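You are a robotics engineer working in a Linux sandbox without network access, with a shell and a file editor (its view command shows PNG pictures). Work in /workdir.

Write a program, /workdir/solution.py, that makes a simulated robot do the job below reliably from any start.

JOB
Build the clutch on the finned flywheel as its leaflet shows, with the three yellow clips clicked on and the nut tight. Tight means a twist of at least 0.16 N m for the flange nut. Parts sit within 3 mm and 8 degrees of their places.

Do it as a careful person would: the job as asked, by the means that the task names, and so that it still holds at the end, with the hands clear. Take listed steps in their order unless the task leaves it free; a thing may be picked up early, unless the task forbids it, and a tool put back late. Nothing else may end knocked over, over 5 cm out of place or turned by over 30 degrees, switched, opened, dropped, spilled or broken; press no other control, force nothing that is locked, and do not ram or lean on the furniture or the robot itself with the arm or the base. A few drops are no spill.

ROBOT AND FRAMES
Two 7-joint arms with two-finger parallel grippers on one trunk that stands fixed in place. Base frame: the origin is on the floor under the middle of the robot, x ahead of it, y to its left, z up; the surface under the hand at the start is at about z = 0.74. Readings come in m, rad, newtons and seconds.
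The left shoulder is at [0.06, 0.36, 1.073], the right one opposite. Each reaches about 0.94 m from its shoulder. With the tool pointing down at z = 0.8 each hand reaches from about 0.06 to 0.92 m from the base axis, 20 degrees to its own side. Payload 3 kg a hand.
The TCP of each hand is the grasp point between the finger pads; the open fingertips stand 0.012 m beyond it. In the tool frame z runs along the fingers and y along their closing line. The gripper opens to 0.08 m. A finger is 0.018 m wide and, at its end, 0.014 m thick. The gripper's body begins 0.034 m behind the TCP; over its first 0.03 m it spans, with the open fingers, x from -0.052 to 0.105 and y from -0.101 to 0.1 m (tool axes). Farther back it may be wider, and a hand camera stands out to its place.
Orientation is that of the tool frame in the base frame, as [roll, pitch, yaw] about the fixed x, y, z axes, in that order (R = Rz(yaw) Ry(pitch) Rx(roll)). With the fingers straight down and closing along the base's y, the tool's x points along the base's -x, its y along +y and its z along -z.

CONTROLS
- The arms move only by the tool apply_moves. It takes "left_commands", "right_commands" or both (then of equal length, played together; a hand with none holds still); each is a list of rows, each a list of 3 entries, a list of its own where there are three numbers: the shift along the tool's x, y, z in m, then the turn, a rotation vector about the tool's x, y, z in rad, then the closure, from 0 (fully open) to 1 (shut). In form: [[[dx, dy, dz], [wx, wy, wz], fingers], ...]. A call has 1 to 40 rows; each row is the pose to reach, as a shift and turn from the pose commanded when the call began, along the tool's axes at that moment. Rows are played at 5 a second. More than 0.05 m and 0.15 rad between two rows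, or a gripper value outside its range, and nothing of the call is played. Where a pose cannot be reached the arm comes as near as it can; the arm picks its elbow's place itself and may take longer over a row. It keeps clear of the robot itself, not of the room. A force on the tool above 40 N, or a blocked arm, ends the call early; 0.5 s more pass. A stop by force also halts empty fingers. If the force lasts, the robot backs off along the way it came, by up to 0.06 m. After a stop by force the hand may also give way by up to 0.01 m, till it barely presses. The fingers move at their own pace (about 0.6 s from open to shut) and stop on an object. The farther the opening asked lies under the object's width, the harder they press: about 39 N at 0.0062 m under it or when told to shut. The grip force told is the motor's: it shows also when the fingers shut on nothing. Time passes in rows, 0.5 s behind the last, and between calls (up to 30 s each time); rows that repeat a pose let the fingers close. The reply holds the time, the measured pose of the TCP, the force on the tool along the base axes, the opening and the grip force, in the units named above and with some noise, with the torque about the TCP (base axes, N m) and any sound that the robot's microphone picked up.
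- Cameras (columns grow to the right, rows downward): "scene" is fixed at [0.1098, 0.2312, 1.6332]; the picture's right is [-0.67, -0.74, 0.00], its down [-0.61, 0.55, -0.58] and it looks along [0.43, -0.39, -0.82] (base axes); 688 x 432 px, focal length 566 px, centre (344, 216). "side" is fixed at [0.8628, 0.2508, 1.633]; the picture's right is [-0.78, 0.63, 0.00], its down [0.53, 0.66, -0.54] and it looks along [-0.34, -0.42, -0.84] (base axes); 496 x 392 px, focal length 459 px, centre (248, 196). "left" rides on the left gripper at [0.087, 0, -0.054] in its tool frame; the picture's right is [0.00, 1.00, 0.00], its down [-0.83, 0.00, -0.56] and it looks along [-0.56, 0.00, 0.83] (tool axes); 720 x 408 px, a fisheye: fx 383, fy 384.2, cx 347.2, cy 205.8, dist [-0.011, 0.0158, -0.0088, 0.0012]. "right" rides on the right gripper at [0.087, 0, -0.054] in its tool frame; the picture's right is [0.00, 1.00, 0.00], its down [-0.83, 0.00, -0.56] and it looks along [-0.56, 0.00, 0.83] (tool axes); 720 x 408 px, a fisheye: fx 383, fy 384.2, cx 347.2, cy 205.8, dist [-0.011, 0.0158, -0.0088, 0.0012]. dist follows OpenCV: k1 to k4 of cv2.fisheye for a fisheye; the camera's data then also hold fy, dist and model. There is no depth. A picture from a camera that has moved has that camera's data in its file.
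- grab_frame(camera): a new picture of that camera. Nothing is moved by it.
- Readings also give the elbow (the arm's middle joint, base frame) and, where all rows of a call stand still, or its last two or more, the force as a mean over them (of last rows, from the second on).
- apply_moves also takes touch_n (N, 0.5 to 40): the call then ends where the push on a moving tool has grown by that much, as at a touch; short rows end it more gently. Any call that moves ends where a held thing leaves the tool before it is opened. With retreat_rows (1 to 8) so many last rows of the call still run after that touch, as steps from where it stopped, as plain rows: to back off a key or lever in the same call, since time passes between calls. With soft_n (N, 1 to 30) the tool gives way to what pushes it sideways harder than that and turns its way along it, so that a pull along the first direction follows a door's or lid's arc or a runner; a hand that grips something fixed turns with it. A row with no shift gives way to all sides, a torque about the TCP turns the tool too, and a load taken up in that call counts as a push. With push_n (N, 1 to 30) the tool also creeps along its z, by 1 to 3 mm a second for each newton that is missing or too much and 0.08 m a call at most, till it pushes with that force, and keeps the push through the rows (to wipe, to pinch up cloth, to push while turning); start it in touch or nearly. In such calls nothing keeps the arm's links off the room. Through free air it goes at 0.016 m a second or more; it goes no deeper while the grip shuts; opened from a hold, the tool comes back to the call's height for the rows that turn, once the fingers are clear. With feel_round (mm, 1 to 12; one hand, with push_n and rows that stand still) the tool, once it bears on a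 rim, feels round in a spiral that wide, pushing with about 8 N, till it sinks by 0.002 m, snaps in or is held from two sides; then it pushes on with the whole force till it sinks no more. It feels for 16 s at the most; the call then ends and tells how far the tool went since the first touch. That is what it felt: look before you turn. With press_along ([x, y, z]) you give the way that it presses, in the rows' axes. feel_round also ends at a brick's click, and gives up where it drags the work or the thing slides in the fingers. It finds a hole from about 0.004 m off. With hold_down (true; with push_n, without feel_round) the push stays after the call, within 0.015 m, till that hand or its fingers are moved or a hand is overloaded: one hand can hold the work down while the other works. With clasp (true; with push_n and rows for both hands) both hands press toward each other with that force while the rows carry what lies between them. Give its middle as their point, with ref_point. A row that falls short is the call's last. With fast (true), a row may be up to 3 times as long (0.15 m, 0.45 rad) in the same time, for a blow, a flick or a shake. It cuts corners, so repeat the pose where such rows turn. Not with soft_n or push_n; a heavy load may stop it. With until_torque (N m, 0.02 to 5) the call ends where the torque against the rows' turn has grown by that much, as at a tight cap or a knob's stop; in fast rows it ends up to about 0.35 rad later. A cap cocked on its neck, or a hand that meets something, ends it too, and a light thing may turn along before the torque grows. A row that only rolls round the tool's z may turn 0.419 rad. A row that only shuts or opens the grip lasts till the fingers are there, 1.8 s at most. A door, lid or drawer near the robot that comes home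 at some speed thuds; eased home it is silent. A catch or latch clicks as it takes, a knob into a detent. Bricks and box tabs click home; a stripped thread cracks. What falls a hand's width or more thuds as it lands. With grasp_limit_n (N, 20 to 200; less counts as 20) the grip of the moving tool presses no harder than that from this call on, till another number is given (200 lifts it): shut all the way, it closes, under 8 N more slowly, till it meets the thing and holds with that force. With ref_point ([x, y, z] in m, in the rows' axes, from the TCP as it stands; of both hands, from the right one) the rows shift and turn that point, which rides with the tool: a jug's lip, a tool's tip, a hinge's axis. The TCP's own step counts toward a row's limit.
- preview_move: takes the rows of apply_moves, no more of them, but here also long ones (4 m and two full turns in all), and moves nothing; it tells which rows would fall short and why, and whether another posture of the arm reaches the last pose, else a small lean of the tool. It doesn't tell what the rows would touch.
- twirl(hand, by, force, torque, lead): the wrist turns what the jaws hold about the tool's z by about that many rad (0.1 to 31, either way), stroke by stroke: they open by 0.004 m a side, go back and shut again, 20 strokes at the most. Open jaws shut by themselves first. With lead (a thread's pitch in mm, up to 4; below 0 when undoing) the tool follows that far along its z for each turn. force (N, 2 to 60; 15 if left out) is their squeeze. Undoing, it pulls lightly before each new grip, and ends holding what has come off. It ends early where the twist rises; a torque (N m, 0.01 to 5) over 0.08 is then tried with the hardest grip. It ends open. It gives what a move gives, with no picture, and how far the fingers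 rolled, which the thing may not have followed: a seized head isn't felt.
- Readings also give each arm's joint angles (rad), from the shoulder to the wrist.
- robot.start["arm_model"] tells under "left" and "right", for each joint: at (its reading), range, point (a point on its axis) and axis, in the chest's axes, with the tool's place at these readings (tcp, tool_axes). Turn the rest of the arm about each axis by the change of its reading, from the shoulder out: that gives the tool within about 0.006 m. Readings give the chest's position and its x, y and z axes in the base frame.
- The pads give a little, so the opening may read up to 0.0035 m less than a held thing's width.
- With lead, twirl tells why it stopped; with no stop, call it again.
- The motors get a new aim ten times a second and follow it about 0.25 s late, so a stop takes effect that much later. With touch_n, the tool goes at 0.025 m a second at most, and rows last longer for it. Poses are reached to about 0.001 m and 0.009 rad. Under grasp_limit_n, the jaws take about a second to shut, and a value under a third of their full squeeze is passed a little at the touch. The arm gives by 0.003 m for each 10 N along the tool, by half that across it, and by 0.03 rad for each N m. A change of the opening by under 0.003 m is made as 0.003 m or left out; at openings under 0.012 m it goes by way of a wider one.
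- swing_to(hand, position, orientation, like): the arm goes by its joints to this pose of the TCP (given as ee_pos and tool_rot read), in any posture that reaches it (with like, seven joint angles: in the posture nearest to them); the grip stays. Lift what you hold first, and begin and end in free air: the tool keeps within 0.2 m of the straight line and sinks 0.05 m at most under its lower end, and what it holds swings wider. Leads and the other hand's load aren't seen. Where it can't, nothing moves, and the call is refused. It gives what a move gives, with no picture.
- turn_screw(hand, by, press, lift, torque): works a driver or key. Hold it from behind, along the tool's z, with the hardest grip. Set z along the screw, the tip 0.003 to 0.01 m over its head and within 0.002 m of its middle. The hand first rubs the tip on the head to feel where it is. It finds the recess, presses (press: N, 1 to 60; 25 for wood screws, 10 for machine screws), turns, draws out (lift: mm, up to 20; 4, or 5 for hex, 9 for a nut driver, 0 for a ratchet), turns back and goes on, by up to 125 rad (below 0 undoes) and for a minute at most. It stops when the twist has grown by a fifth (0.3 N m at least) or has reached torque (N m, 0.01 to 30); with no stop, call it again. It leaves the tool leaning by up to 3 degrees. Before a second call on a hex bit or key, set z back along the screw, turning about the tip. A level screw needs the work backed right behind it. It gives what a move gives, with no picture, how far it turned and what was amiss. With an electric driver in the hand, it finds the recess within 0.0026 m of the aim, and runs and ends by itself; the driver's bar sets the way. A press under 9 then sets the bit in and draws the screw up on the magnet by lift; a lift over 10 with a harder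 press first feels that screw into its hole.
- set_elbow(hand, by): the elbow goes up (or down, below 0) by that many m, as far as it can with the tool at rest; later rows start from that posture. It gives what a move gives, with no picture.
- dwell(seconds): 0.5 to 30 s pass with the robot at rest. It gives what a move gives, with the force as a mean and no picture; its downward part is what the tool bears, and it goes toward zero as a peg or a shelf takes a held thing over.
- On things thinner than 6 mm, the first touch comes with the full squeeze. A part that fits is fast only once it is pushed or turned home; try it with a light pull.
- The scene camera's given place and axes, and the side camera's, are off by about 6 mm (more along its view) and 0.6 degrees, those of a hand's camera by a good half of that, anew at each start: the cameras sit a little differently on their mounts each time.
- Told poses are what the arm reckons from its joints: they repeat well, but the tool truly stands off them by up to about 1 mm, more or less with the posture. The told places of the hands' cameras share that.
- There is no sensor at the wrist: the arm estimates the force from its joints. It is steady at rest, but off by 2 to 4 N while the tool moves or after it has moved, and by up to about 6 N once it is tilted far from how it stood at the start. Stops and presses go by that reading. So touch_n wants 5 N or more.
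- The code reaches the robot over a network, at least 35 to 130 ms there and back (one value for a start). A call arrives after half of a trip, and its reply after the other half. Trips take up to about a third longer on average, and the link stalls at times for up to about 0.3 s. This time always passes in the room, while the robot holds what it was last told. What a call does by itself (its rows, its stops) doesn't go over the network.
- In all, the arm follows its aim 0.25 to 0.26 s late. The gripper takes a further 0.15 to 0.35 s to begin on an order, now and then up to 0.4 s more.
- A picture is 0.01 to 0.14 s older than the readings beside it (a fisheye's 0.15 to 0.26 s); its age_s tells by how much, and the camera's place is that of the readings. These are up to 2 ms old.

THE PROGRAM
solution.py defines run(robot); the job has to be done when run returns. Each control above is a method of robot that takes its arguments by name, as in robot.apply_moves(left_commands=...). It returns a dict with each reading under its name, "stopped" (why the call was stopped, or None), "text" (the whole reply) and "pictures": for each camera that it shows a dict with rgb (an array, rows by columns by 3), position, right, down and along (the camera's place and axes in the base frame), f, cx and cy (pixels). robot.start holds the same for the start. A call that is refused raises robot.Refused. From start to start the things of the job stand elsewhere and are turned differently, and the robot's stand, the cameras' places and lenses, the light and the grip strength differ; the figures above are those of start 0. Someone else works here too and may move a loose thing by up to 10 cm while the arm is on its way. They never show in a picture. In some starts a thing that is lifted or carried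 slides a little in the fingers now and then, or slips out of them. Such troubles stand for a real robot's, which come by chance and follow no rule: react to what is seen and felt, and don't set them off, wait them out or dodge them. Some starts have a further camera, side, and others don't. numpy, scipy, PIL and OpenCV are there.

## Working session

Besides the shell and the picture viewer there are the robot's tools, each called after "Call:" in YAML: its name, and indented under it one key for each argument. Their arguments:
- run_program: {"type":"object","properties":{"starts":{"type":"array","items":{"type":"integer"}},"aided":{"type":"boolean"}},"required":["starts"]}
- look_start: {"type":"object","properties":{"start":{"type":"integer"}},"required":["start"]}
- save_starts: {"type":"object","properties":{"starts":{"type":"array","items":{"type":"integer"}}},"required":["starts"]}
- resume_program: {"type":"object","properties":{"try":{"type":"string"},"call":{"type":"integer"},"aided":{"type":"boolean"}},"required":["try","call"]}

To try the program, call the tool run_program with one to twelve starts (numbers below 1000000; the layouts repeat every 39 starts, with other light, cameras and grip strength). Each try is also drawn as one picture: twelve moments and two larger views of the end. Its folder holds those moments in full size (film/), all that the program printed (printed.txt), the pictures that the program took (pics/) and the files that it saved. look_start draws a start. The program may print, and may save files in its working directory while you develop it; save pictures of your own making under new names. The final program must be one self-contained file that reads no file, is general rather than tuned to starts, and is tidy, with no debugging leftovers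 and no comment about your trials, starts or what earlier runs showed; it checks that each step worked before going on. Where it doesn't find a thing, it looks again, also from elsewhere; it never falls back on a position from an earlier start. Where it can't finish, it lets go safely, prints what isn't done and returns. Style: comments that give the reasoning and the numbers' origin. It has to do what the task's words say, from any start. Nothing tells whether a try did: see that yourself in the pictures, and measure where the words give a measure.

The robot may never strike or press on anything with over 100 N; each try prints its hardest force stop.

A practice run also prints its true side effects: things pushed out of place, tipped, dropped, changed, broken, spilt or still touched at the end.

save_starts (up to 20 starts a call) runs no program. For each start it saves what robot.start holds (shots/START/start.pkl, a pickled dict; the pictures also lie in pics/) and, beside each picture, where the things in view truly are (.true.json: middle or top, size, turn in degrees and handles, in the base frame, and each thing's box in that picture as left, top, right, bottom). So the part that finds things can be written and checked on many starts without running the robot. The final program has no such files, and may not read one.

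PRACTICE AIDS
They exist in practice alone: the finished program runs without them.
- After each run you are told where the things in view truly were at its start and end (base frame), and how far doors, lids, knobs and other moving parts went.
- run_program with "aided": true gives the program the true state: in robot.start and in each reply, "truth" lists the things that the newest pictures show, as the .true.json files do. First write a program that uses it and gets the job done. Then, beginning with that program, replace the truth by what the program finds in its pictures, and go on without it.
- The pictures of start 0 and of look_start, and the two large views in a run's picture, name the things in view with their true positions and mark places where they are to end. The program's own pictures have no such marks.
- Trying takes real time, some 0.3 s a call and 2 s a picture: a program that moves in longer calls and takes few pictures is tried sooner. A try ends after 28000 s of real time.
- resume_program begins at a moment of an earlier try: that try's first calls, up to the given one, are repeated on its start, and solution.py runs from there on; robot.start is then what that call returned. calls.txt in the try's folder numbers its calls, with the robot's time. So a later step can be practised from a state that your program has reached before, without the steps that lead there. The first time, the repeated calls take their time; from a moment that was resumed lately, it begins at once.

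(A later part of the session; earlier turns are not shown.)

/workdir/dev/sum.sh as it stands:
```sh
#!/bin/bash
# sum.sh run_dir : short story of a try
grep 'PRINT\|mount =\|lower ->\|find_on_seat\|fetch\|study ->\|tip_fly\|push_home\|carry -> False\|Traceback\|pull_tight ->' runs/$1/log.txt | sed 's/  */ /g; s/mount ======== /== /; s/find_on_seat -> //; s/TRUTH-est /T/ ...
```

Call:
run_program:
  starts: [114,115,116,113,117,118,119,120,121,122,123,124]

```text
start 114: the program ran to its end; ended at 786 s after 607 calls; force stops 0; side effects: none; picture: runs/045_start114/film.png
truly, at the start (base frame, m): finned flywheel middle [0.634, -0.139, 0.776], turned -54.0 degrees; copper shim middle [0.693, 0.063, 0.747], turned -95.0 degrees; clutch shoe middle [0.793, -0.024, 0.746], turned -133.0 degrees; copper shim middle [0.695, 0.04, 0.756], turned -90.0 degrees; clutch shoe middle [0.713, 0.151, 0.746], turned 35.0 degrees; copper shim middle [0.695, -0.006, 0.756], turned -90.0 degrees; clutch shoe middle [0.626, -0.009, 0.746], turned 114.0 degrees; bronze bush middle [0.797, -0.193, 0.756], turned -63.0 degrees; clutch drum middle [0.731, -0.307, 0.76], turned 105.0 degrees; pivot clip middle [0.878, -0.266, 0.744], turned 117.0 degrees; pivot clip middle [0.526, -0.186, 0.744], turned -12.0 degrees; pivot clip middle [0.761, -0.407, 0.744], turned -85.0 degrees; flange nut middle [0.846, -0.339, 0.747], turned 172.0 degrees; valve cap middle [0.695, 0.281, 0.751], turned -90.0 degrees; valve cap middle [0.695, 0.353, 0.751], turned -90.0 degrees; inlet strainer middle [0.78, 0.32, 0.766], turned -90.0 degrees
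truly, at the end (base frame, m): finned flywheel middle [0.647, -0.139, 0.776], turned -117.0 degrees; copper shim middle [0.625, -0.153, 0.761], turned -171.0 degrees; clutch shoe middle [0.632, -0.122, 0.768], turned 94.0 degrees; copper shim middle [0.645, -0.113, 0.761], turned -177.0 degrees; clutch shoe middle [0.639, -0.16, 0.768], turned -147.0 degrees; copper shim middle [0.669, -0.15, 0.761], turned 63.0 degrees; clutch shoe middle [0.668, -0.134, 0.768], turned -25.0 degrees; bronze bush middle [0.647, -0.139, 0.786], turned -118.0 degrees; clutch drum middle [0.647, -0.14, 0.782], turned 63.0 degrees; pivot clip middle [0.625, -0.153, 0.778], turned 105.0 degrees; pivot clip middle [0.669, -0.15, 0.778], turned 137.0 degrees; pivot clip middle [0.645, -0.113, 0.778], turned -142.0 degrees; flange nut middle [0.647, -0.139, 0.809], turned -101.0 degrees; valve cap middle [0.695, 0.353, 0.751], turned -90.0 degrees; valve cap middle [0.695, 0.425, 0.751], turned -90.0 degrees; valve cap middle [0.695, 0.281, 0.751], turned -90.0 degrees
Putting it back, as the drum has slid in the fingers.
The clutch is built.

start 115: the program ran to its end; ended at 1084 s after 838 calls; force stops 0; side effects: none; picture: runs/045_start115/film.png
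truly, at the start (base frame, m): finned flywheel middle [0.425, -0.024, 0.776], turned -128.0 degrees; copper shim middle [0.595, 0.086, 0.756], turned -90.0 degrees; clutch shoe middle [0.725, -0.154, 0.746], turned -137.0 degrees; copper shim middle [0.595, 0.04, 0.756], turned -90.0 degrees; clutch shoe middle [0.649, -0.123, 0.746], turned 168.0 degrees; copper shim middle [0.595, -0.006, 0.756], turned -90.0 degrees; clutch shoe middle [0.767, 0.095, 0.746], turned -3.0 degrees; bronze bush middle [0.665, -0.366, 0.756], turned 166.0 degrees; clutch drum middle [0.688, -0.262, 0.76], turned 37.0 degrees; pivot clip middle [0.676, 0.026, 0.744], turned 126.0 degrees; pivot clip middle [0.772, -0.347, 0.744], turned -148.0 degrees; pivot clip middle [0.689, -0.064, 0.744], turned 26.0 degrees; flange nut middle [0.544, -0.14, 0.747], turned -178.0 degrees; valve cap middle [0.595, 0.281, 0.751], turned -90.0 degrees; inlet strainer middle [0.68, 0.32, 0.766], turned -90.0 degrees; valve cap middle [0.595, 0.353, 0.751], turned -90.0 degrees
truly, at the end (base frame, m): finned flywheel middle [0.399, -0.018, 0.776], turned -127.0 degrees; copper shim middle [0.403, 0.008, 0.761], turned 166.0 degrees; clutch shoe middle [0.725, -0.154, 0.746], turned -137.0 degrees; copper shim middle [0.42, -0.033, 0.761], turned 53.0 degrees; clutch shoe middle [0.649, -0.123, 0.746], turned 168.0 degrees; copper shim middle [0.376, -0.028, 0.761], turned -68.0 degrees; clutch shoe middle [0.767, 0.095, 0.746], turned -3.0 degrees; bronze bush middle [0.665, -0.366, 0.756], turned 166.0 degrees; clutch drum middle [0.688, -0.262, 0.76], turned 37.0 degrees; pivot clip middle [0.676, 0.026, 0.744], turned 126.0 degrees; pivot clip middle [0.772, -0.347, 0.744], turned -148.0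 degrees; pivot clip middle [0.689, -0.064, 0.744], turned 26.0 degrees; flange nut middle [0.544, -0.14, 0.747], turned -178.0 degrees; valve cap middle [0.595, 0.353, 0.751], turned -90.0 degrees; valve cap middle [0.595, 0.425, 0.751], turned -90.0 degrees; valve cap middle [0.595, 0.281, 0.751], turned -90.0 degrees
Setback 1: the flywheel is not where it was.
Setback 2: the shim has left the fingers.
Setback 3: the shim is not on its seat.
Setback 4: a shim was not to be seen on the table.
Setback 5: the shim is not where it was.
Setback 6: a shim was not to be seen on the table.
Setback 7: a shim was not to be seen on the table.
Given up, as a shim was not to be seen on the table. Not done: 1 x shim, 3 x shoe, 3 x clip, 1 x bush, 1 x drum, 1 x nut.

start 116: the program ran to its end; ended at 1302 s after 963 calls; force stops 1, the hardest at 43 N; side effects: none; picture: runs/045_start116/film.png
truly, at the start (base frame, m): finned flywheel middle [0.456, -0.062, 0.776], turned -37.0 degrees; copper shim middle [0.595, 0.086, 0.756], turned -90.0 degrees; clutch shoe middle [0.573, -0.159, 0.746], turned 55.0 degrees; copper shim middle [0.595, 0.04, 0.756], turned -90.0 degrees; clutch shoe middle [0.636, 0.216, 0.746], turned 77.0 degrees; copper shim middle [0.59, 0.008, 0.747], turned -90.0 degrees; clutch shoe middle [0.695, -0.06, 0.746], turned 145.0 degrees; bronze bush middle [0.649, -0.239, 0.756], turned 24.0 degrees; clutch drum middle [0.382, -0.236, 0.76], turned 100.0 degrees; pivot clip middle [0.771, -0.184, 0.744], turned 15.0 degrees; pivot clip middle [0.697, -0.305, 0.744], turned 102.0 degrees; pivot clip middle [0.524, -0.432, 0.744], turned -3.0 degrees; flange nut middle [0.564, -0.377, 0.747], turned -2.0 degrees; valve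 cap middle [0.595, 0.281, 0.751], turned -90.0 degrees; valve cap middle [0.595, 0.353, 0.751], turned -90.0 degrees; inlet strainer middle [0.68, 0.32, 0.766], turned -90.0 degrees
truly, at the end (base frame, m): finned flywheel middle [0.48, -0.075, 0.776], turned -43.0 degrees; copper shim middle [0.488, -0.099, 0.761], turned 9.0 degrees; clutch shoe middle [0.483, -0.052, 0.768], turned 46.0 degrees; copper shim middle [0.456, -0.069, 0.761], turned -102.0 degrees; clutch shoe middle [0.636, 0.216, 0.746], turned 77.0 degrees; clutch shoe middle [0.695, -0.06, 0.746], turned 145.0 degrees; bronze bush middle [0.649, -0.239, 0.756], turned 24.0 degrees; clutch drum middle [0.382, -0.236, 0.76], turned 100.0 degrees; pivot clip middle [0.771, -0.184, 0.744], turned 15.0 degrees; pivot clip middle [0.697, -0.305, 0.744], turned 102.0 degrees; pivot clip middle [0.524, -0.432, 0.744], turned -3.0 degrees; flange nut middle [0.564, -0.377, 0.747], turned -2.0 degrees; valve cap middle [0.595, 0.353, 0.751], turned -90.0 degrees; valve cap middle [0.595, 0.425, 0.751], turned -90.0 degrees; valve cap middle [0.595, 0.281, 0.751], turned -90.0 degrees; inlet strainer middle [0.68, 0.32, 0.766], turned -90.0 degrees
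Setback 1: the shoe is not on its seat.
Setback 2: a shoe was not to be seen on the table.
Setback 3: a shoe was not to be seen on the table.
Setback 4: a shoe was not to be seen on the table.
Setback 5: a shoe was not to be seen on the table.
Setback 6: the right hand did not get where it was sent.
While putting down: the flywheel has left the fingers.
Setback 7: a shoe was not to be seen on the table.
Given up, as a shoe was not to be seen on the table. Not done: 3 x shoe, 3 x clip, 1 x bush, 1 x drum, 1 x nut.

start 113: the program ran to its end; ended at 940 s after 793 calls; force stops 0; side effects: none; picture: runs/045_start113/film.png
truly, at the start (base frame, m): finned flywheel middle [0.64, -0.267, 0.776], turned 51.0 degrees; copper shim middle [0.745, 0.036, 0.756], turned -90.0 degrees; clutch shoe middle [0.783, -0.137, 0.746], turned -146.0 degrees; copper shim middle [0.745, -0.01, 0.756], turned -90.0 degrees; clutch shoe middle [0.663, -0.106, 0.746], turned -151.0 degrees; copper shim middle [0.745, -0.056, 0.756], turned -90.0 degrees; clutch shoe middle [0.677, -0.028, 0.746], turned 131.0 degrees; bronze bush middle [0.87, -0.192, 0.756], turned 16.0 degrees; clutch drum middle [0.847, -0.496, 0.76], turned -104.0 degrees; pivot clip middle [0.773, -0.363, 0.744], turned -7.0 degrees; pivot clip middle [0.807, -0.196, 0.744], turned -123.0 degrees; pivot clip middle [0.814, -0.296, 0.744], turned -58.0 degrees; flange nut middle [0.891, -0.113, 0.747], turned -147.0 degrees; valve cap middle [0.745, 0.231, 0.751], turned -90.0 degrees; valve cap middle [0.745, 0.303, 0.751], turned -90.0 degrees; inlet strainer middle [0.83, 0.27, 0.766], turned -90.0 degrees
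truly, at the end (base frame, m): finned flywheel middle [0.642, -0.265, 0.776], turned 52.0 degrees; copper shim middle [0.639, -0.29, 0.761], turned 13.0 degrees; clutch shoe middle [0.654, -0.285, 0.768], turned -99.0 degrees; copper shim middle [0.621, -0.249, 0.761], turned -128.0 degrees; clutch shoe middle [0.619, -0.265, 0.768], turned 142.0 degrees; copper shim middle [0.665, -0.256, 0.761], turned 135.0 degrees; clutch shoe middle [0.653, -0.245, 0.768], turned 23.0 degrees; bronze bush middle [0.642, -0.265, 0.786], turned 41.0 degrees; clutch drum middle [0.643, -0.265, 0.782], turned -7.0 degrees; pivot clip middle [0.665, -0.255, 0.778], turned -137.0 degrees; pivot clip middle [0.638, -0.29, 0.778], turned -55.0 degrees; pivot clip middle [0.622, -0.249, 0.778], turned -126.0 degrees; flange nut middle [0.891, -0.113, 0.747], turned -147.0 degrees
Setback 1: the shim has left the fingers.
Setback 2: the shoe has left the fingers.
Setback 3: no hand can get at the nut.
Setback 4: no hand can get at the nut.
Setback 5: no hand can get at the nut.
Setback 6: no hand can get at the nut.
Setback 7: no hand can get at the nut.
Given up, as no hand can get at the nut. Not done: 1 x nut.

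start 117: the program ran to its end; ended at 1224 s after 934 calls; force stops 0; side effects: none; picture: runs/045_start117/film.png
truly, at the start (base frame, m): finned flywheel middle [0.431, -0.136, 0.776], turned -100.0 degrees; copper shim middle [0.595, 0.086, 0.756], turned -90.0 degrees; clutch shoe middle [0.564, -0.233, 0.746], turned -167.0 degrees; copper shim middle [0.591, 0.052, 0.751], turned -98.0 degrees; clutch shoe middle [0.666, -0.112, 0.746], turned 10.0 degrees; copper shim middle [0.594, 0.011, 0.747], turned -93.0 degrees; clutch shoe middle [0.465, 0.036, 0.746], turned -29.0 degrees; bronze bush middle [0.549, -0.317, 0.756], turned -179.0 degrees; clutch drum middle [0.708, -0.421, 0.76], turned -175.0 degrees; pivot clip middle [0.721, -0.231, 0.744], turned 33.0 degrees; pivot clip middle [0.783, -0.221, 0.744], turned 154.0 degrees; pivot clip middle [0.535, -0.073, 0.744], turned 118.0 degrees; flange nut middle [0.691, -0.046, 0.747], turned 120.0 degrees; valve cap middle [0.595, 0.281, 0.751], turned -90.0 degrees; valve cap middle [0.595, 0.353, 0.751], turned -90.0 degrees; inlet strainer middle [0.68, 0.32, 0.766], turned -90.0 degrees
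truly, at the end (base frame, m): finned flywheel middle [0.436, -0.135, 0.776], turned -116.0 degrees; clutch shoe middle [0.421, -0.118, 0.768], turned 94.0 degrees; clutch shoe middle [0.458, -0.13, 0.768], turned -25.0 degrees; clutch shoe middle [0.429, -0.156, 0.768], turned -146.0 degrees; bronze bush middle [0.436, -0.135, 0.786], turned -161.0 degrees; clutch drum middle [0.437, -0.135, 0.782], turned -117.0 degrees; flange nut middle [0.436, -0.135, 0.809], turned -40.0 degrees; valve cap middle [0.595, 0.353, 0.751], turned -90.0 degrees; valve cap middle [0.595, 0.425, 0.751], turned -90.0 degrees; valve cap middle [0.595, 0.281, 0.751], turned -90.0 degrees; inlet strainer middle [0.68, 0.32, 0.766], turned -90.0 degrees; sealing ring middle [0.68, 0.415, 0.757], turned -90.0 degrees
Setback 1: the shim has left the fingers.
Setback 2: the shim has left the fingers.
Setback 3: the shim has left the fingers.
Setback 4: a shim was not to be seen on the table.
Setback 5: the nut has left the fingers.
The clutch is built.

start 118: the program ran to its end; ended at 939 s after 737 calls; force stops 0; side effects: none; picture: runs/045_start118/film.png
truly, at the start (base frame, m): finned flywheel middle [0.654, -0.106, 0.776], turned -94.0 degrees; copper shim middle [0.595, 0.086, 0.756], turned -90.0 degrees; clutch shoe middle [0.747, 0.216, 0.746], turned 99.0 degrees; copper shim middle [0.595, 0.055, 0.747], turned -97.0 degrees; clutch shoe middle [0.512, 0.212, 0.746], turned -80.0 degrees; copper shim middle [0.595, -0.006, 0.756], turned -90.0 degrees; clutch shoe middle [0.659, 0.135, 0.746], turned 180.0 degrees; bronze bush middle [0.722, 0.05, 0.756], turned 17.0 degrees; clutch drum middle [0.472, -0.265, 0.76], turned -170.0 degrees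; pivot clip middle [0.767, -0.073, 0.744], turned -21.0 degrees; pivot clip middle [0.598, -0.218, 0.744], turned -59.0 degrees; pivot clip middle [0.527, -0.176, 0.744], turned -166.0 degrees; flange nut middle [0.774, -0.212, 0.747], turned 44.0 degrees; valve cap middle [0.595, 0.281, 0.751], turned -90.0 degrees; valve cap middle [0.595, 0.353, 0.751], turned -90.0 degrees; inlet strainer middle [0.68, 0.32, 0.766], turned -90.0 degrees
truly, at the end (base frame, m): finned flywheel middle [0.67, -0.1, 0.776], turned -121.0 degrees; copper shim middle [0.691, -0.113, 0.761], turned 79.0 degrees; clutch shoe middle [0.692, -0.098, 0.768], turned -33.0 degrees; copper shim middle [0.648, -0.112, 0.761], turned -157.0 degrees; clutch shoe middle [0.661, -0.121, 0.768], turned -152.0 degrees; copper shim middle [0.67, -0.074, 0.761], turned -21.0 degrees; clutch shoe middle [0.656, -0.082, 0.768], turned 89.0 degrees; bronze bush middle [0.67, -0.1, 0.786], turned 28.0 degrees; clutch drum middle [0.671, -0.1, 0.782], turned 178.0 degrees; pivot clip middle [0.67, -0.075, 0.778], turned -107.0 degrees; pivot clip middle [0.647, -0.113, 0.778], turned -84.0 degrees; pivot clip middle [0.691, -0.113, 0.778], turned -33.0 degrees; flange nut middle [0.67, -0.1, 0.809], turned -120.0 degrees; valve cap middle [0.595, 0.353, 0.751], turned -90.0 degrees; valve cap middle [0.595, 0.425, 0.751], turned -90.0 degrees; valve cap middle [0.595, 0.281, 0.751], turned -90.0 degrees
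Setback 1: the flywheel is not where it was.
Setback 2: the nut has left the fingers.
Setback 3: the nut has left the fingers.
The clutch is built.

start 119: the program ran to its end; ended at 747 s after 540 calls; force stops 0; side effects: none; picture: runs/045_start119/film.png
truly, at the start (base frame, m): finned flywheel middle [0.468, -0.159, 0.776], turned 91.0 degrees; copper shim middle [0.595, 0.086, 0.756], turned -90.0 degrees; clutch shoe middle [0.701, -0.121, 0.746], turned -144.0 degrees; copper shim middle [0.595, 0.04, 0.756], turned -90.0 degrees; clutch shoe middle [0.71, 0.044, 0.746], turned 3.0 degrees; copper shim middle [0.595, -0.006, 0.756], turned -90.0 degrees; clutch shoe middle [0.503, 0.004, 0.746], turned 69.0 degrees; bronze bush middle [0.732, -0.303, 0.756], turned 49.0 degrees; clutch drum middle [0.619, -0.305, 0.76], turned 158.0 degrees; pivot clip middle [0.777, -0.021, 0.744], turned -159.0 degrees; pivot clip middle [0.55, -0.48, 0.744], turned -125.0 degrees; pivot clip middle [0.64, -0.049, 0.744], turned 156.0 degrees; flange nut middle [0.617, -0.148, 0.747], turned 117.0 degrees; valve cap middle [0.595, 0.281, 0.751], turned -90.0 degrees; inlet strainer middle [0.68, 0.32, 0.766], turned -90.0 degrees; air chamber middle [0.76, 0.32, 0.777], turned -90.0 degrees
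truly, at the end (base frame, m): finned flywheel middle [0.477, -0.156, 0.776], turned 61.0 degrees; copper shim middle [0.499, -0.143, 0.761], turned 113.0 degrees; clutch shoe middle [0.455, -0.16, 0.768], turned 151.0 degrees; copper shim middle [0.477, -0.182, 0.761], turned 0.0 degrees; clutch shoe middle [0.491, -0.174, 0.768], turned -89.0 degrees; copper shim middle [0.455, -0.143, 0.761], turned -121.0 degrees; clutch shoe middle [0.485, -0.135, 0.768], turned 33.0 degrees; bronze bush middle [0.477, -0.157, 0.786], turned 0.0 degrees; clutch drum middle [0.478, -0.157, 0.782], turned 122.0 degrees; pivot clip middle [0.499, -0.143, 0.778], turned 112.0 degrees; pivot clip middle [0.455, -0.144, 0.778], turned 140.0 degrees; flange nut middle [0.477, -0.156, 0.809], turned 119.0 degrees; valve cap middle [0.595, 0.353, 0.751], turned -90.0 degrees; valve cap middle [0.595, 0.425, 0.751], turned -90.0 degrees; valve cap middle [0.595, 0.281, 0.751], turned -90.0 degrees; inlet strainer middle [0.68, 0.32, 0.766], turned -90.0 degrees
The clutch is built.

start 120: the program ran to its end; ended at 772 s after 604 calls; force stops 0; side effects: none; picture: runs/045_start120/film.png
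truly, at the start (base frame, m): finned flywheel middle [0.636, -0.13, 0.776], turned -88.0 degrees; copper shim middle [0.595, 0.086, 0.756], turned -90.0 degrees; clutch shoe middle [0.667, 0.009, 0.746], turned -34.0 degrees; copper shim middle [0.595, 0.04, 0.756], turned -90.0 degrees; clutch shoe middle [0.506, -0.026, 0.746], turned 39.0 degrees; copper shim middle [0.595, -0.006, 0.756], turned -90.0 degrees; clutch shoe middle [0.74, 0.045, 0.746], turned 173.0 degrees; bronze bush middle [0.584, -0.305, 0.756], turned -9.0 degrees; clutch drum middle [0.711, -0.259, 0.76], turned 118.0 degrees; pivot clip middle [0.743, -0.111, 0.744], turned 153.0 degrees; pivot clip middle [0.619, -0.212, 0.744], turned 150.0 degrees; pivot clip middle [0.614, -0.476, 0.744], turned 29.0 degrees; flange nut middle [0.73, -0.032, 0.747], turned -52.0 degrees; valve cap middle [0.595, 0.281, 0.751], turned -90.0 degrees; inlet strainer middle [0.68, 0.32, 0.766], turned -90.0 degrees; valve cap middle [0.595, 0.353, 0.751], turned -90.0 degrees
truly, at the end (base frame, m): finned flywheel middle [0.652, -0.129, 0.776], turned -114.0 degrees; copper shim middle [0.632, -0.144, 0.761], turned -54.0 degrees; clutch shoe middle [0.674, -0.124, 0.768], turned -23.0 degrees; copper shim middle [0.65, -0.103, 0.761], turned -174.0 degrees; clutch shoe middle [0.637, -0.113, 0.768], turned 98.0 degrees; copper shim middle [0.676, -0.139, 0.761], turned 47.0 degrees; clutch shoe middle [0.646, -0.151, 0.768], turned -145.0 degrees; bronze bush middle [0.653, -0.129, 0.786], turned -11.0 degrees; clutch drum middle [0.653, -0.129, 0.782], turned 125.0 degrees; pivot clip middle [0.65, -0.104, 0.778], turned 79.0 degrees; pivot clip middle [0.676, -0.14, 0.778], turned -89.0 degrees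; flange nut middle [0.652, -0.129, 0.809], turned -118.0 degrees; valve cap middle [0.595, 0.353, 0.751], turned -90.0 degrees; valve cap middle [0.595, 0.425, 0.751], turned -90.0 degrees; valve cap middle [0.595, 0.281, 0.751], turned -90.0 degrees; inlet strainer middle [0.68, 0.32, 0.766], turned -90.0 degrees
Putting it back, as the drum has slid in the fingers.
The clutch is built.

start 121: the program ran to its end; ended at 858 s after 663 calls; force stops 1, the hardest at 54 N; side effects: none; picture: runs/045_start121/film.png
truly, at the start (base frame, m): finned flywheel middle [0.629, -0.13, 0.776], turned 91.0 degrees; copper shim middle [0.595, 0.086, 0.756], turned -90.0 degrees; clutch shoe middle [0.67, 0.036, 0.746], turned -118.0 degrees; copper shim middle [0.595, 0.04, 0.756], turned -90.0 degrees; clutch shoe middle [0.525, 0.109, 0.746], turned 131.0 degrees; copper shim middle [0.595, -0.006, 0.756], turned -90.0 degrees; clutch shoe middle [0.508, -0.068, 0.746], turned 14.0 degrees; bronze bush middle [0.748, -0.203, 0.756], turned -160.0 degrees; clutch drum middle [0.612, -0.431, 0.76], turned -76.0 degrees; pivot clip middle [0.63, -0.335, 0.744], turned 123.0 degrees; pivot clip middle [0.701, -0.301, 0.744], turned -66.0 degrees; pivot clip middle [0.648, -0.216, 0.744], turned -2.0 degrees; flange nut middle [0.491, -0.3, 0.747], turned 66.0 degrees; valve cap middle [0.595, 0.281, 0.751], turned -90.0 degrees; valve cap middle [0.595, 0.353, 0.751], turned -90.0 degrees; inlet strainer middle [0.68, 0.32, 0.766], turned -90.0 degrees
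truly, at the end (base frame, m): finned flywheel middle [0.622, -0.137, 0.776], turned 78.0 degrees; copper shim middle [0.639, -0.118, 0.761], turned 80.0 degrees; clutch shoe middle [0.602, -0.147, 0.768], turned 169.0 degrees; copper shim middle [0.63, -0.161, 0.761], turned 19.0 degrees; clutch shoe middle [0.641, -0.149, 0.768], turned -71.0 degrees; copper shim middle [0.598, -0.131, 0.761], turned -102.0 degrees; clutch shoe middle [0.624, -0.114, 0.768], turned 48.0 degrees; bronze bush middle [0.623, -0.137, 0.786], turned -166.0 degrees; clutch drum middle [0.623, -0.136, 0.782], turned 17.0 degrees; pivot clip middle [0.639, -0.118, 0.778], turned 44.0 degrees; pivot clip middle [0.63, -0.161, 0.778], turned 11.0 degrees; pivot clip middle [0.597, -0.132, 0.778], turned -119.0 degrees; flange nut middle [0.622, -0.137, 0.809], turned -166.0 degrees; valve cap middle [0.595, 0.353, 0.751], turned -90.0 degrees; valve cap middle [0.595, 0.425, 0.751], turned -90.0 degrees; valve cap middle [0.595, 0.281, 0.751], turned -90.0 degrees
Setback 1: the flywheel is not where it was.
The clutch is built.

start 122: the program ran to its end; ended at 1059 s after 809 calls; force stops 0; side effects: none; picture: runs/045_start122/film.png
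truly, at the start (base frame, m): finned flywheel middle [0.611, -0.135, 0.776], turned 2.0 degrees; copper shim middle [0.595, 0.086, 0.756], turned -90.0 degrees; clutch shoe middle [0.492, 0.102, 0.746], turned -123.0 degrees; copper shim middle [0.597, 0.04, 0.756], turned -84.0 degrees; clutch shoe middle [0.457, -0.095, 0.746], turned -85.0 degrees; copper shim middle [0.595, -0.006, 0.756], turned -90.0 degrees; clutch shoe middle [0.772, 0.186, 0.746], turned -19.0 degrees; bronze bush middle [0.729, 0.01, 0.756], turned -130.0 degrees; clutch drum middle [0.617, -0.292, 0.76], turned -80.0 degrees; pivot clip middle [0.493, -0.275, 0.744], turned 78.0 degrees; pivot clip middle [0.727, -0.112, 0.744], turned 171.0 degrees; pivot clip middle [0.727, -0.401, 0.744], turned 5.0 degrees; flange nut middle [0.683, -0.041, 0.747], turned 100.0 degrees; valve cap middle [0.595, 0.281, 0.751], turned -90.0 degrees; inlet strainer middle [0.68, 0.32, 0.766], turned -90.0 degrees; valve cap middle [0.595, 0.353, 0.751], turned -90.0 degrees
truly, at the end (base frame, m): finned flywheel middle [0.705, -0.194, 0.776], turned -12.0 degrees; copper shim middle [0.724, -0.211, 0.761], turned 51.0 degrees; clutch shoe middle [0.693, -0.212, 0.768], turned -161.0 degrees; copper shim middle [0.681, -0.202, 0.761], turned -65.0 degrees; clutch shoe middle [0.695, -0.174, 0.768], turned 78.0 degrees; copper shim middle [0.71, -0.169, 0.761], turned 167.0 degrees; clutch shoe middle [0.728, -0.195, 0.768], turned -40.0 degrees; bronze bush middle [0.706, -0.194, 0.786], turned -167.0 degrees; clutch drum middle [0.706, -0.194, 0.782], turned -130.0 degrees; pivot clip middle [0.711, -0.169, 0.778], turned 38.0 degrees; pivot clip middle [0.681, -0.202, 0.778], turned 25.0 degrees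; flange nut middle [0.705, -0.194, 0.809], turned 61.0 degrees; valve cap middle [0.595, 0.353, 0.751], turned -90.0 degrees; valve cap middle [0.595, 0.425, 0.751], turned -90.0 degrees; valve cap middle [0.595, 0.281, 0.751], turned -90.0 degrees; inlet strainer middle [0.68, 0.32, 0.766], turned -90.0 degrees
Setback 1: the pictures of the flywheel do not agree.
Setback 2: the flywheel is not where it was.
Setback 3: the drum has left the fingers.
Putting it back, as the drum has slid in the fingers.
Setback 4: the nut has left the fingers.
The clutch is built.

start 123: the program ran to its end; ended at 702 s after 534 calls; force stops 0; side effects: none; picture: runs/045_start123/film.png
truly, at the start (base frame, m): finned flywheel middle [0.628, -0.126, 0.776], turned 160.0 degrees; copper shim middle [0.595, 0.086, 0.756], turned -90.0 degrees; clutch shoe middle [0.454, 0.073, 0.746], turned -43.0 degrees; copper shim middle [0.6, 0.04, 0.756], turned -94.0 degrees; clutch shoe middle [0.747, 0.074, 0.746], turned 28.0 degrees; copper shim middle [0.595, -0.006, 0.756], turned -90.0 degrees; clutch shoe middle [0.672, 0.071, 0.746], turned -47.0 degrees; bronze bush middle [0.431, -0.325, 0.756], turned 162.0 degrees; clutch drum middle [0.637, -0.429, 0.76], turned -36.0 degrees; pivot clip middle [0.76, -0.108, 0.744], turned 178.0 degrees; pivot clip middle [0.552, -0.223, 0.744], turned -34.0 degrees; pivot clip middle [0.533, -0.121, 0.744], turned 170.0 degrees; flange nut middle [0.618, -0.327, 0.747], turned -78.0 degrees; air chamber middle [0.76, 0.32, 0.777], turned -90.0 degrees; valve cap middle [0.595, 0.281, 0.751], turned -90.0 degrees; inlet strainer middle [0.68, 0.32, 0.766], turned -90.0 degrees
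truly, at the end (base frame, m): finned flywheel middle [0.634, -0.125, 0.776], turned 150.0 degrees; copper shim middle [0.621, -0.147, 0.761], turned -30.0 degrees; clutch shoe middle [0.637, -0.147, 0.768], turned -120.0 degrees; copper shim middle [0.622, -0.103, 0.761], turned -153.0 degrees; clutch shoe middle [0.652, -0.11, 0.768], turned 0.0 degrees; copper shim middle [0.66, -0.124, 0.761], turned 91.0 degrees; clutch shoe middle [0.613, -0.116, 0.768], turned 120.0 degrees; bronze bush middle [0.635, -0.125, 0.786], turned 179.0 degrees; clutch drum middle [0.634, -0.125, 0.782], turned 30.0 degrees; pivot clip middle [0.622, -0.147, 0.778], turned -139.0 degrees; pivot clip middle [0.622, -0.103, 0.778], turned -127.0 degrees; pivot clip middle [0.66, -0.125, 0.778], turned -16.0 degrees; flange nut middle [0.634, -0.125, 0.809], turned 78.0 degrees; valve cap middle [0.595, 0.353, 0.751], turned -90.0 degrees; valve cap middle [0.595, 0.425, 0.751], turned -90.0 degrees; valve cap middle [0.595, 0.281, 0.751], turned -90.0 degrees
The clutch is built.

start 124: the program ran to its end; ended at 652 s after 509 calls; force stops 0; side effects: none; picture: runs/045_start124/film.png
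truly, at the start (base frame, m): finned flywheel middle [0.633, -0.13, 0.776], turned 68.0 degrees; copper shim middle [0.595, 0.086, 0.756], turned -90.0 degrees; clutch shoe middle [0.744, -0.189, 0.746], turned 17.0 degrees; copper shim middle [0.595, 0.04, 0.756], turned -90.0 degrees; clutch shoe middle [0.718, 0.03, 0.746], turned 56.0 degrees; copper shim middle [0.601, 0.009, 0.747], turned -87.0 degrees; clutch shoe middle [0.613, 0.123, 0.746], turned -139.0 degrees; bronze bush middle [0.533, -0.112, 0.756], turned 19.0 degrees; clutch drum middle [0.691, -0.357, 0.76], turned -113.0 degrees; pivot clip middle [0.629, -0.237, 0.744], turned 54.0 degrees; pivot clip middle [0.454, -0.258, 0.744], turned 152.0 degrees; pivot clip middle [0.55, -0.277, 0.744], turned -138.0 degrees; flange nut middle [0.48, -0.002, 0.747], turned -44.0 degrees; valve cap middle [0.595, 0.281, 0.751], turned -90.0 degrees; inlet strainer middle [0.68, 0.32, 0.766], turned -90.0 degrees; air chamber middle [0.76, 0.32, 0.777], turned -90.0 degrees
truly, at the end (base frame, m): finned flywheel middle [0.651, -0.13, 0.776], turned 34.0 degrees; copper shim middle [0.64, -0.153, 0.761], turned -116.0 degrees; clutch shoe middle [0.668, -0.115, 0.768], turned 5.0 degrees; copper shim middle [0.636, -0.109, 0.761], turned -145.0 degrees; clutch shoe middle [0.63, -0.123, 0.768], turned 126.0 degrees; copper shim middle [0.676, -0.128, 0.761], turned 7.0 degrees; clutch shoe middle [0.655, -0.152, 0.768], turned -116.0 degrees; bronze bush middle [0.651, -0.13, 0.786], turned -7.0 degrees; clutch drum middle [0.652, -0.131, 0.782], turned -145.0 degrees; pivot clip middle [0.676, -0.128, 0.778], turned 165.0 degrees; pivot clip middle [0.64, -0.153, 0.778], turned -162.0 degrees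; flange nut middle [0.651, -0.13, 0.809], turned 51.0 degrees; valve cap middle [0.595, 0.353, 0.751], turned -90.0 degrees; valve cap middle [0.595, 0.425, 0.751], turned -90.0 degrees; valve cap middle [0.595, 0.281, 0.751], turned -90.0 degrees; inlet strainer middle [0.68, 0.32, 0.766], turned -90.0 degrees
The clutch is built.
```

```bash
cd /workdir; cat dev/fal.sh; dev/sum.sh 045_start115 130 | head -30; echo; dev/sum.sh 045_start116 130 | head -24; echo; grep -n -B6 -A3 'force on the tool\|stopped in row.*force' runs/045_start121/log.txt | cut -c1-200 | head -24
```

```text
#!/bin/bash
grep 'PRINT\|find_fallen\|study ->\|take \|locate -> .* clip\|locate -> False\|tip_fly\| load ' runs/$1/log.txt | sed 's/  */ /g; s/TRUTH-est /T/; s/ feel [01]//; s/locate -> /L /; s/study -> /S /' | cut -c1-${2:-120}
 59 79 == shim
 83 108 lower -> -0.3
 88 112 shim [-0.1 0. -0.5] y-0.0 t0.00 m0.85 
 88 112 == shim
 116 140 lower -> -0.4
 122 148 shim [-0.1 -0.1 -0.8] y-0.0 t0.00 m1.00 
 122 148 == shim
 135 163 carry -> False
 149 194 PRINT Setback 1: the flywheel is not where it was.
 204 270 == shim
 218 286 PRINT Setback 2: the shim has left the fingers.
 270 352 == shim
 305 387 lower -> 6.5
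 310 393 shim None m0.55 None
 313 396 shim None m0.62 None
 313 396 PRINT Setback 3: the shim is not on its seat.
 427 544 == shim
 427 544 tip_flywheel 
 442 567 PRINT Setback 4: a shim was not to be seen on the table.
 564 724 == shim
 564 724 fetch shim
 580 747 study -> None
 580 747 PRINT Setback 5: the shim is not where it was.
 693 890 == shim
 693 890 tip_flywheel 
 708 914 PRINT Setback 6: a shim was not to be seen on the table.
 822 1056 == shim
 822 1056 tip_flywheel 
 837 1082 PRINT Setback 7: a shim was not to be seen on the table.
 837 1082 PRINT Given up, as a shim was not to be seen on the table. Not done: 1 x shim, 3 x shoe, 3 x clip, 1 x bush, 1 x drum, 1

 59 83 == shim
 81 114 lower -> 0.1
 87 120 shim [0.1 0.1 0.1] y-0.0 t0.00 m1.00 
 87 120 == shim
 107 148 lower -> -0.3
 112 153 shim [-0. 0.4 0.1] y0.0 t0.00 m1.00 
 112 153 == shim
 133 178 lower -> 2.6
 138 184 shim [ 0.1 -0.2 1.2] y-0.0 t0.00 m0.81 
 138 184 == shoe
 161 213 lower -> -0.1
 166 218 shoe None m0.97 None
 169 221 shoe None m0.98 None
 169 221 PRINT Setback 1: the shoe is not on its seat.
 285 374 == shoe
 285 374 tip_flywheel 
 300 400 PRINT Setback 2: a shoe was not to be seen on the table.
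 414 549 == shoe
 414 549 tip_flywheel 
 429 575 PRINT Setback 3: a shoe was not to be seen on the table.
 546 726 == shoe
 546 726 tip_flywheel 
 561 753 PRINT Setback 4: a shoe was not to be seen on the table.
 677 907 == shoe

317- 229   298   take shim [ 528.5 -150.3    0.7] y0.0 t0.00 right yaw 0.26 lean 0.00 feel 1
318- 230   300    . r [ 528.3 -150.2  101.4] o23.8 F [-0.5, -0.1, 0.4] Tz 0.0 e-290  
319- 231   301    . r [ 528.7 -150.2   42.9] o23.8 F [-1.2, 0.3, 0.4] Tz 0.02 e-274  
320- 233   302    look -> pic 61 yaw 0.26 lean 0.00
321- 234   303    . r [ 528.4 -150.2   34.2] o23.8 F [0.1, 0.0, 0.2] Tz 0.05 e-272  
322- 235   304    . r [ 528.2 -150.6   15.6] o23.8 F [0.1, 0.7, 1.3] Tz 0.09 e-266 {'touch_n': 8} 
323: 236   307    . r [ 529.  -150.    12.8] o23.8 F [-0.7, 0.1, 0.6] Tz 0.17 e-266 {'touch_n': 5} ['stopped in row 10 (right hand): the force on the tool changed by as much as was asked; the commande
324- 237   308    . r [ 529.1 -150.    12.7] o14.8 F [-0.6, 0.2, 0.7] Tz 0.17 e-266  
325- 239   309    look -> pic 62 yaw 0.26 lean -0.00
326- 239   309      refit shim [-0.4 -0.1  0. ] m0.89
--
581- 404   498   line_up 
582- 406   499    look -> pic 101 yaw 2.10 lean 0.00
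583- 406   499      refit clip [-0.1  0.1 -0.1] m1.00
584- 406   499    load clip [ 0.3  0.1 14.4] shift [0.  0.2 0. ] tilt 0.01 m1.00 
585- 406   499    measure_flywheel -> [ 616.1 -135.6    0.6] y60.1 t0.00 m0.85
586- 406   499   line_up -> goal [ 628.8 -157.3   48.8] off [-0.1 -0.1 11.2]
587: 407   502    . r [ 629.2 -157.5   51.9] o12.9 F [-0.5, 0.6, 0.8] Tz 0.04 e-336 {'touch_n': 5} ['stopped in row 11 (right hand): the force on the tool changed by as much as was asked; the commande
588- 407   502   lower -> 3.1
589: 408   503   . r [ 629.2 -157.1   48.4] o12.9 F [-1.9, 1.5, 1.2] Tz 0.11 e-337 {'push_n': 27} ['heard: snap', 'stopped in row 4 (right hand): the force on the tool passed its limit at 54 N (the re
590- 409   504   . r [ 629.3 -157.1   48.4] o12.9 F [-2.3, 1.4, 0.6] Tz 0.12 e-337  
591- 410   506   . r [ 629.4 -157.3   48.5] o21.1 F [-1.5, 0.9, 0.8] Tz 0.11 e-337  
592- 411   507   . r [ 629.2 -157.9  101.4] o21.1 F [-0.5, 0.4, 0.5] Tz -0.09 e-342  
--
```

```bash
cd /workdir; cat dev/offline.py dev/replay.py tmp/z.py; grep -n 'look ->' runs/045_start116/log.txt | awk '$2>=163 && $2<=170' ; grep -n 'look ->' runs/045_start115/log.txt | awk '$2>=295 && $2<=314'
```

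```text
exec(open('/workdir/dev/replay.py').read())
class _R:
    Refused=RuntimeError
    def __init__(s): s.start=pickle.load(open('/workdir/shots/0/start.pkl','rb'))
def job_at(run,pic):
    v=run_views('runs/'+run,[pic])[0]; d=v.d; job=Job(_R()); b=job.bench
    b.level=d['level']; b.seated=v.seated; b.flywheel=Part(assembly(b.seated),v.fw); b.loose=v.loose; b.rack=v.rack
    z=np.load('runs/%s/map.npz'%run); b.fixtures,b.bare=z['fixtures'],z['bare']; job.worker=job.hands[d['side']=='right']
    return job,v
def pic_at(run,call):
    return min(d['pic'] for d in map(json.loads,open('runs/%s/views.jsonl'%run)) if d['call']>=call)
exec(open('/workdir/dev/load.py').read())
SH={s.name:s for s in (FLYWHEEL,SHIM,SHOE,CLIP,BUSH,DRUM,NUT,RACK)}
_P=lambda p: Pose(p[0],np.array(p[1]))
def run_views(run,pics):
    """views with the state the program had when it took them"""
    rows={d['pic']:d for d in map(json.loads,open(run+'/views.jsonl'))}
    pngs=[p for p in sorted(glob.glob(run+'/pics/*.png'),key=lambda p:int(os.path.basename(p).split('_')[0])) if not os.path.basename(p).startswith('000_')]
    out=[]
    for n in (pics if pics is not None else rows):
        d=rows[n]; h=FakeHand(d); h.mount=_P(d['mount']); h.pose=_P(d['pose']); h.wood=d['wood'] and complex(*d['wood'])
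        v=View(h,read_pic(pngs[n-1])); v.d=d; v.name=str(n)
        v.seated=[(SH[s],_P(p)) for s,p in d['seated']]; v.fw=d['fw'] and _P(d['fw']); v.loose=[Part(SH[s],_P(p)) for s,p in d['loose']]
        v.load=d['load'] and (SH[d['load'][0]],v.tool@_P(d['load'][1])); v.rack=d['rack'] and Part(RACK,_P(d['rack'])); out.append(v)
    return out
# z.py half scale cols run:pic ... : crops round the flywheel with the assembly's edges
exec(open('/workdir/dev/replay.py').read())
half,sc,cols=map(int,sys.argv[1:4]); ims=[]
for a in sys.argv[4:]:
    r,p=a.split(':'); v=run_views('runs/'+r,[int(p)])[0]
    ims.append(dev_draw(v,[],v.fw((0,0,0.045)),half,sc,a[4:]))
dev_sheet('tmp/v.png',ims,cols)
236: 166   218     look -> pic 43 yaw 1.47 lean -0.00
241: 169   221     look -> pic 44 yaw 0.77 lean 0.00
392: 295   380    look -> pic 78 yaw 4.00 lean 0.00
398: 299   383    look -> pic 79 yaw 4.00 lean 0.00
404: 303   385    look -> pic 80 yaw 4.00 lean 0.00
417: 310   393     look -> pic 81 yaw 4.00 lean -0.00
422: 313   396     look -> pic 82 yaw 3.29 lean 0.00
```

```bash
cd /workdir; python3 tmp/z.py 80 3 2 045_start116:43 045_start116:44 045_start115:81 045_start115:82; sed -n 404,424p runs/045_start115/log.txt | cut -c1-170
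```

```text
 303   385    look -> pic 80 yaw 4.00 lean 0.00
 303   385      refit shim [0.1 0.  0.1] m0.63
 303   385    load shim [-1.9 -0.  13.2] shift [-0.   0.1 -0. ] tilt 0.01 m0.63 
 303   385    measure_flywheel -> [399.3 -18.8  -0.3] y82.9 t0.00 m0.81
 304   386    . r [403.7   7.9  55.3] o14.8 F [0.5, 0.4, 0.0] Tz -0.03 e-265  
 304   386   line_up -> goal [403.8   7.8  32.9] off [-0.1  0.1 22.4]
 305   387    . r [404.    7.7  50.9] o14.8 F [0.6, -0.3, 0.3] Tz 0.13 e-263 {'touch_n': 6} ['stopped in row 4 (right hand): the force on the tool changed by as much as w
 305   387   lower -> 6.5
 306   389   . r [403.8   7.9  51. ] o22.7 F [0.4, -0.4, -0.3] Tz 0.05 e-264  
 307   390   . r [403.6   7.7  99.9] o22.7 F [0.6, -0.3, 0.2] Tz -0.11 e-280  
 307   390   make_sure shim
 307   390    route -> (1, True)
 308   392    . r [389.5 -30.3 109.5] o22.7 F [1.2, 0.4, -1.1] Tz -0.03 e-263 swing 
 310   393     look -> pic 81 yaw 4.00 lean -0.00
 310   393     measure_flywheel -> [399.  -18.8  -0.6] y83.4 t0.00 m0.77
 310   393    find_on_seat -> shim None m0.55 None
 310   393    route -> (1, True)
 311   395    . r [384.7 -21.3 109.4] o22.7 F [0.0, -1.6, -0.5] Tz -0.06 e-256 swing 
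 313   396     look -> pic 82 yaw 3.29 lean 0.00
 313   396     measure_flywheel -> [399.4 -18.7  -0.7] y83.0 t0.00 m0.76
 313   396    find_on_seat -> shim None m0.62 None
```

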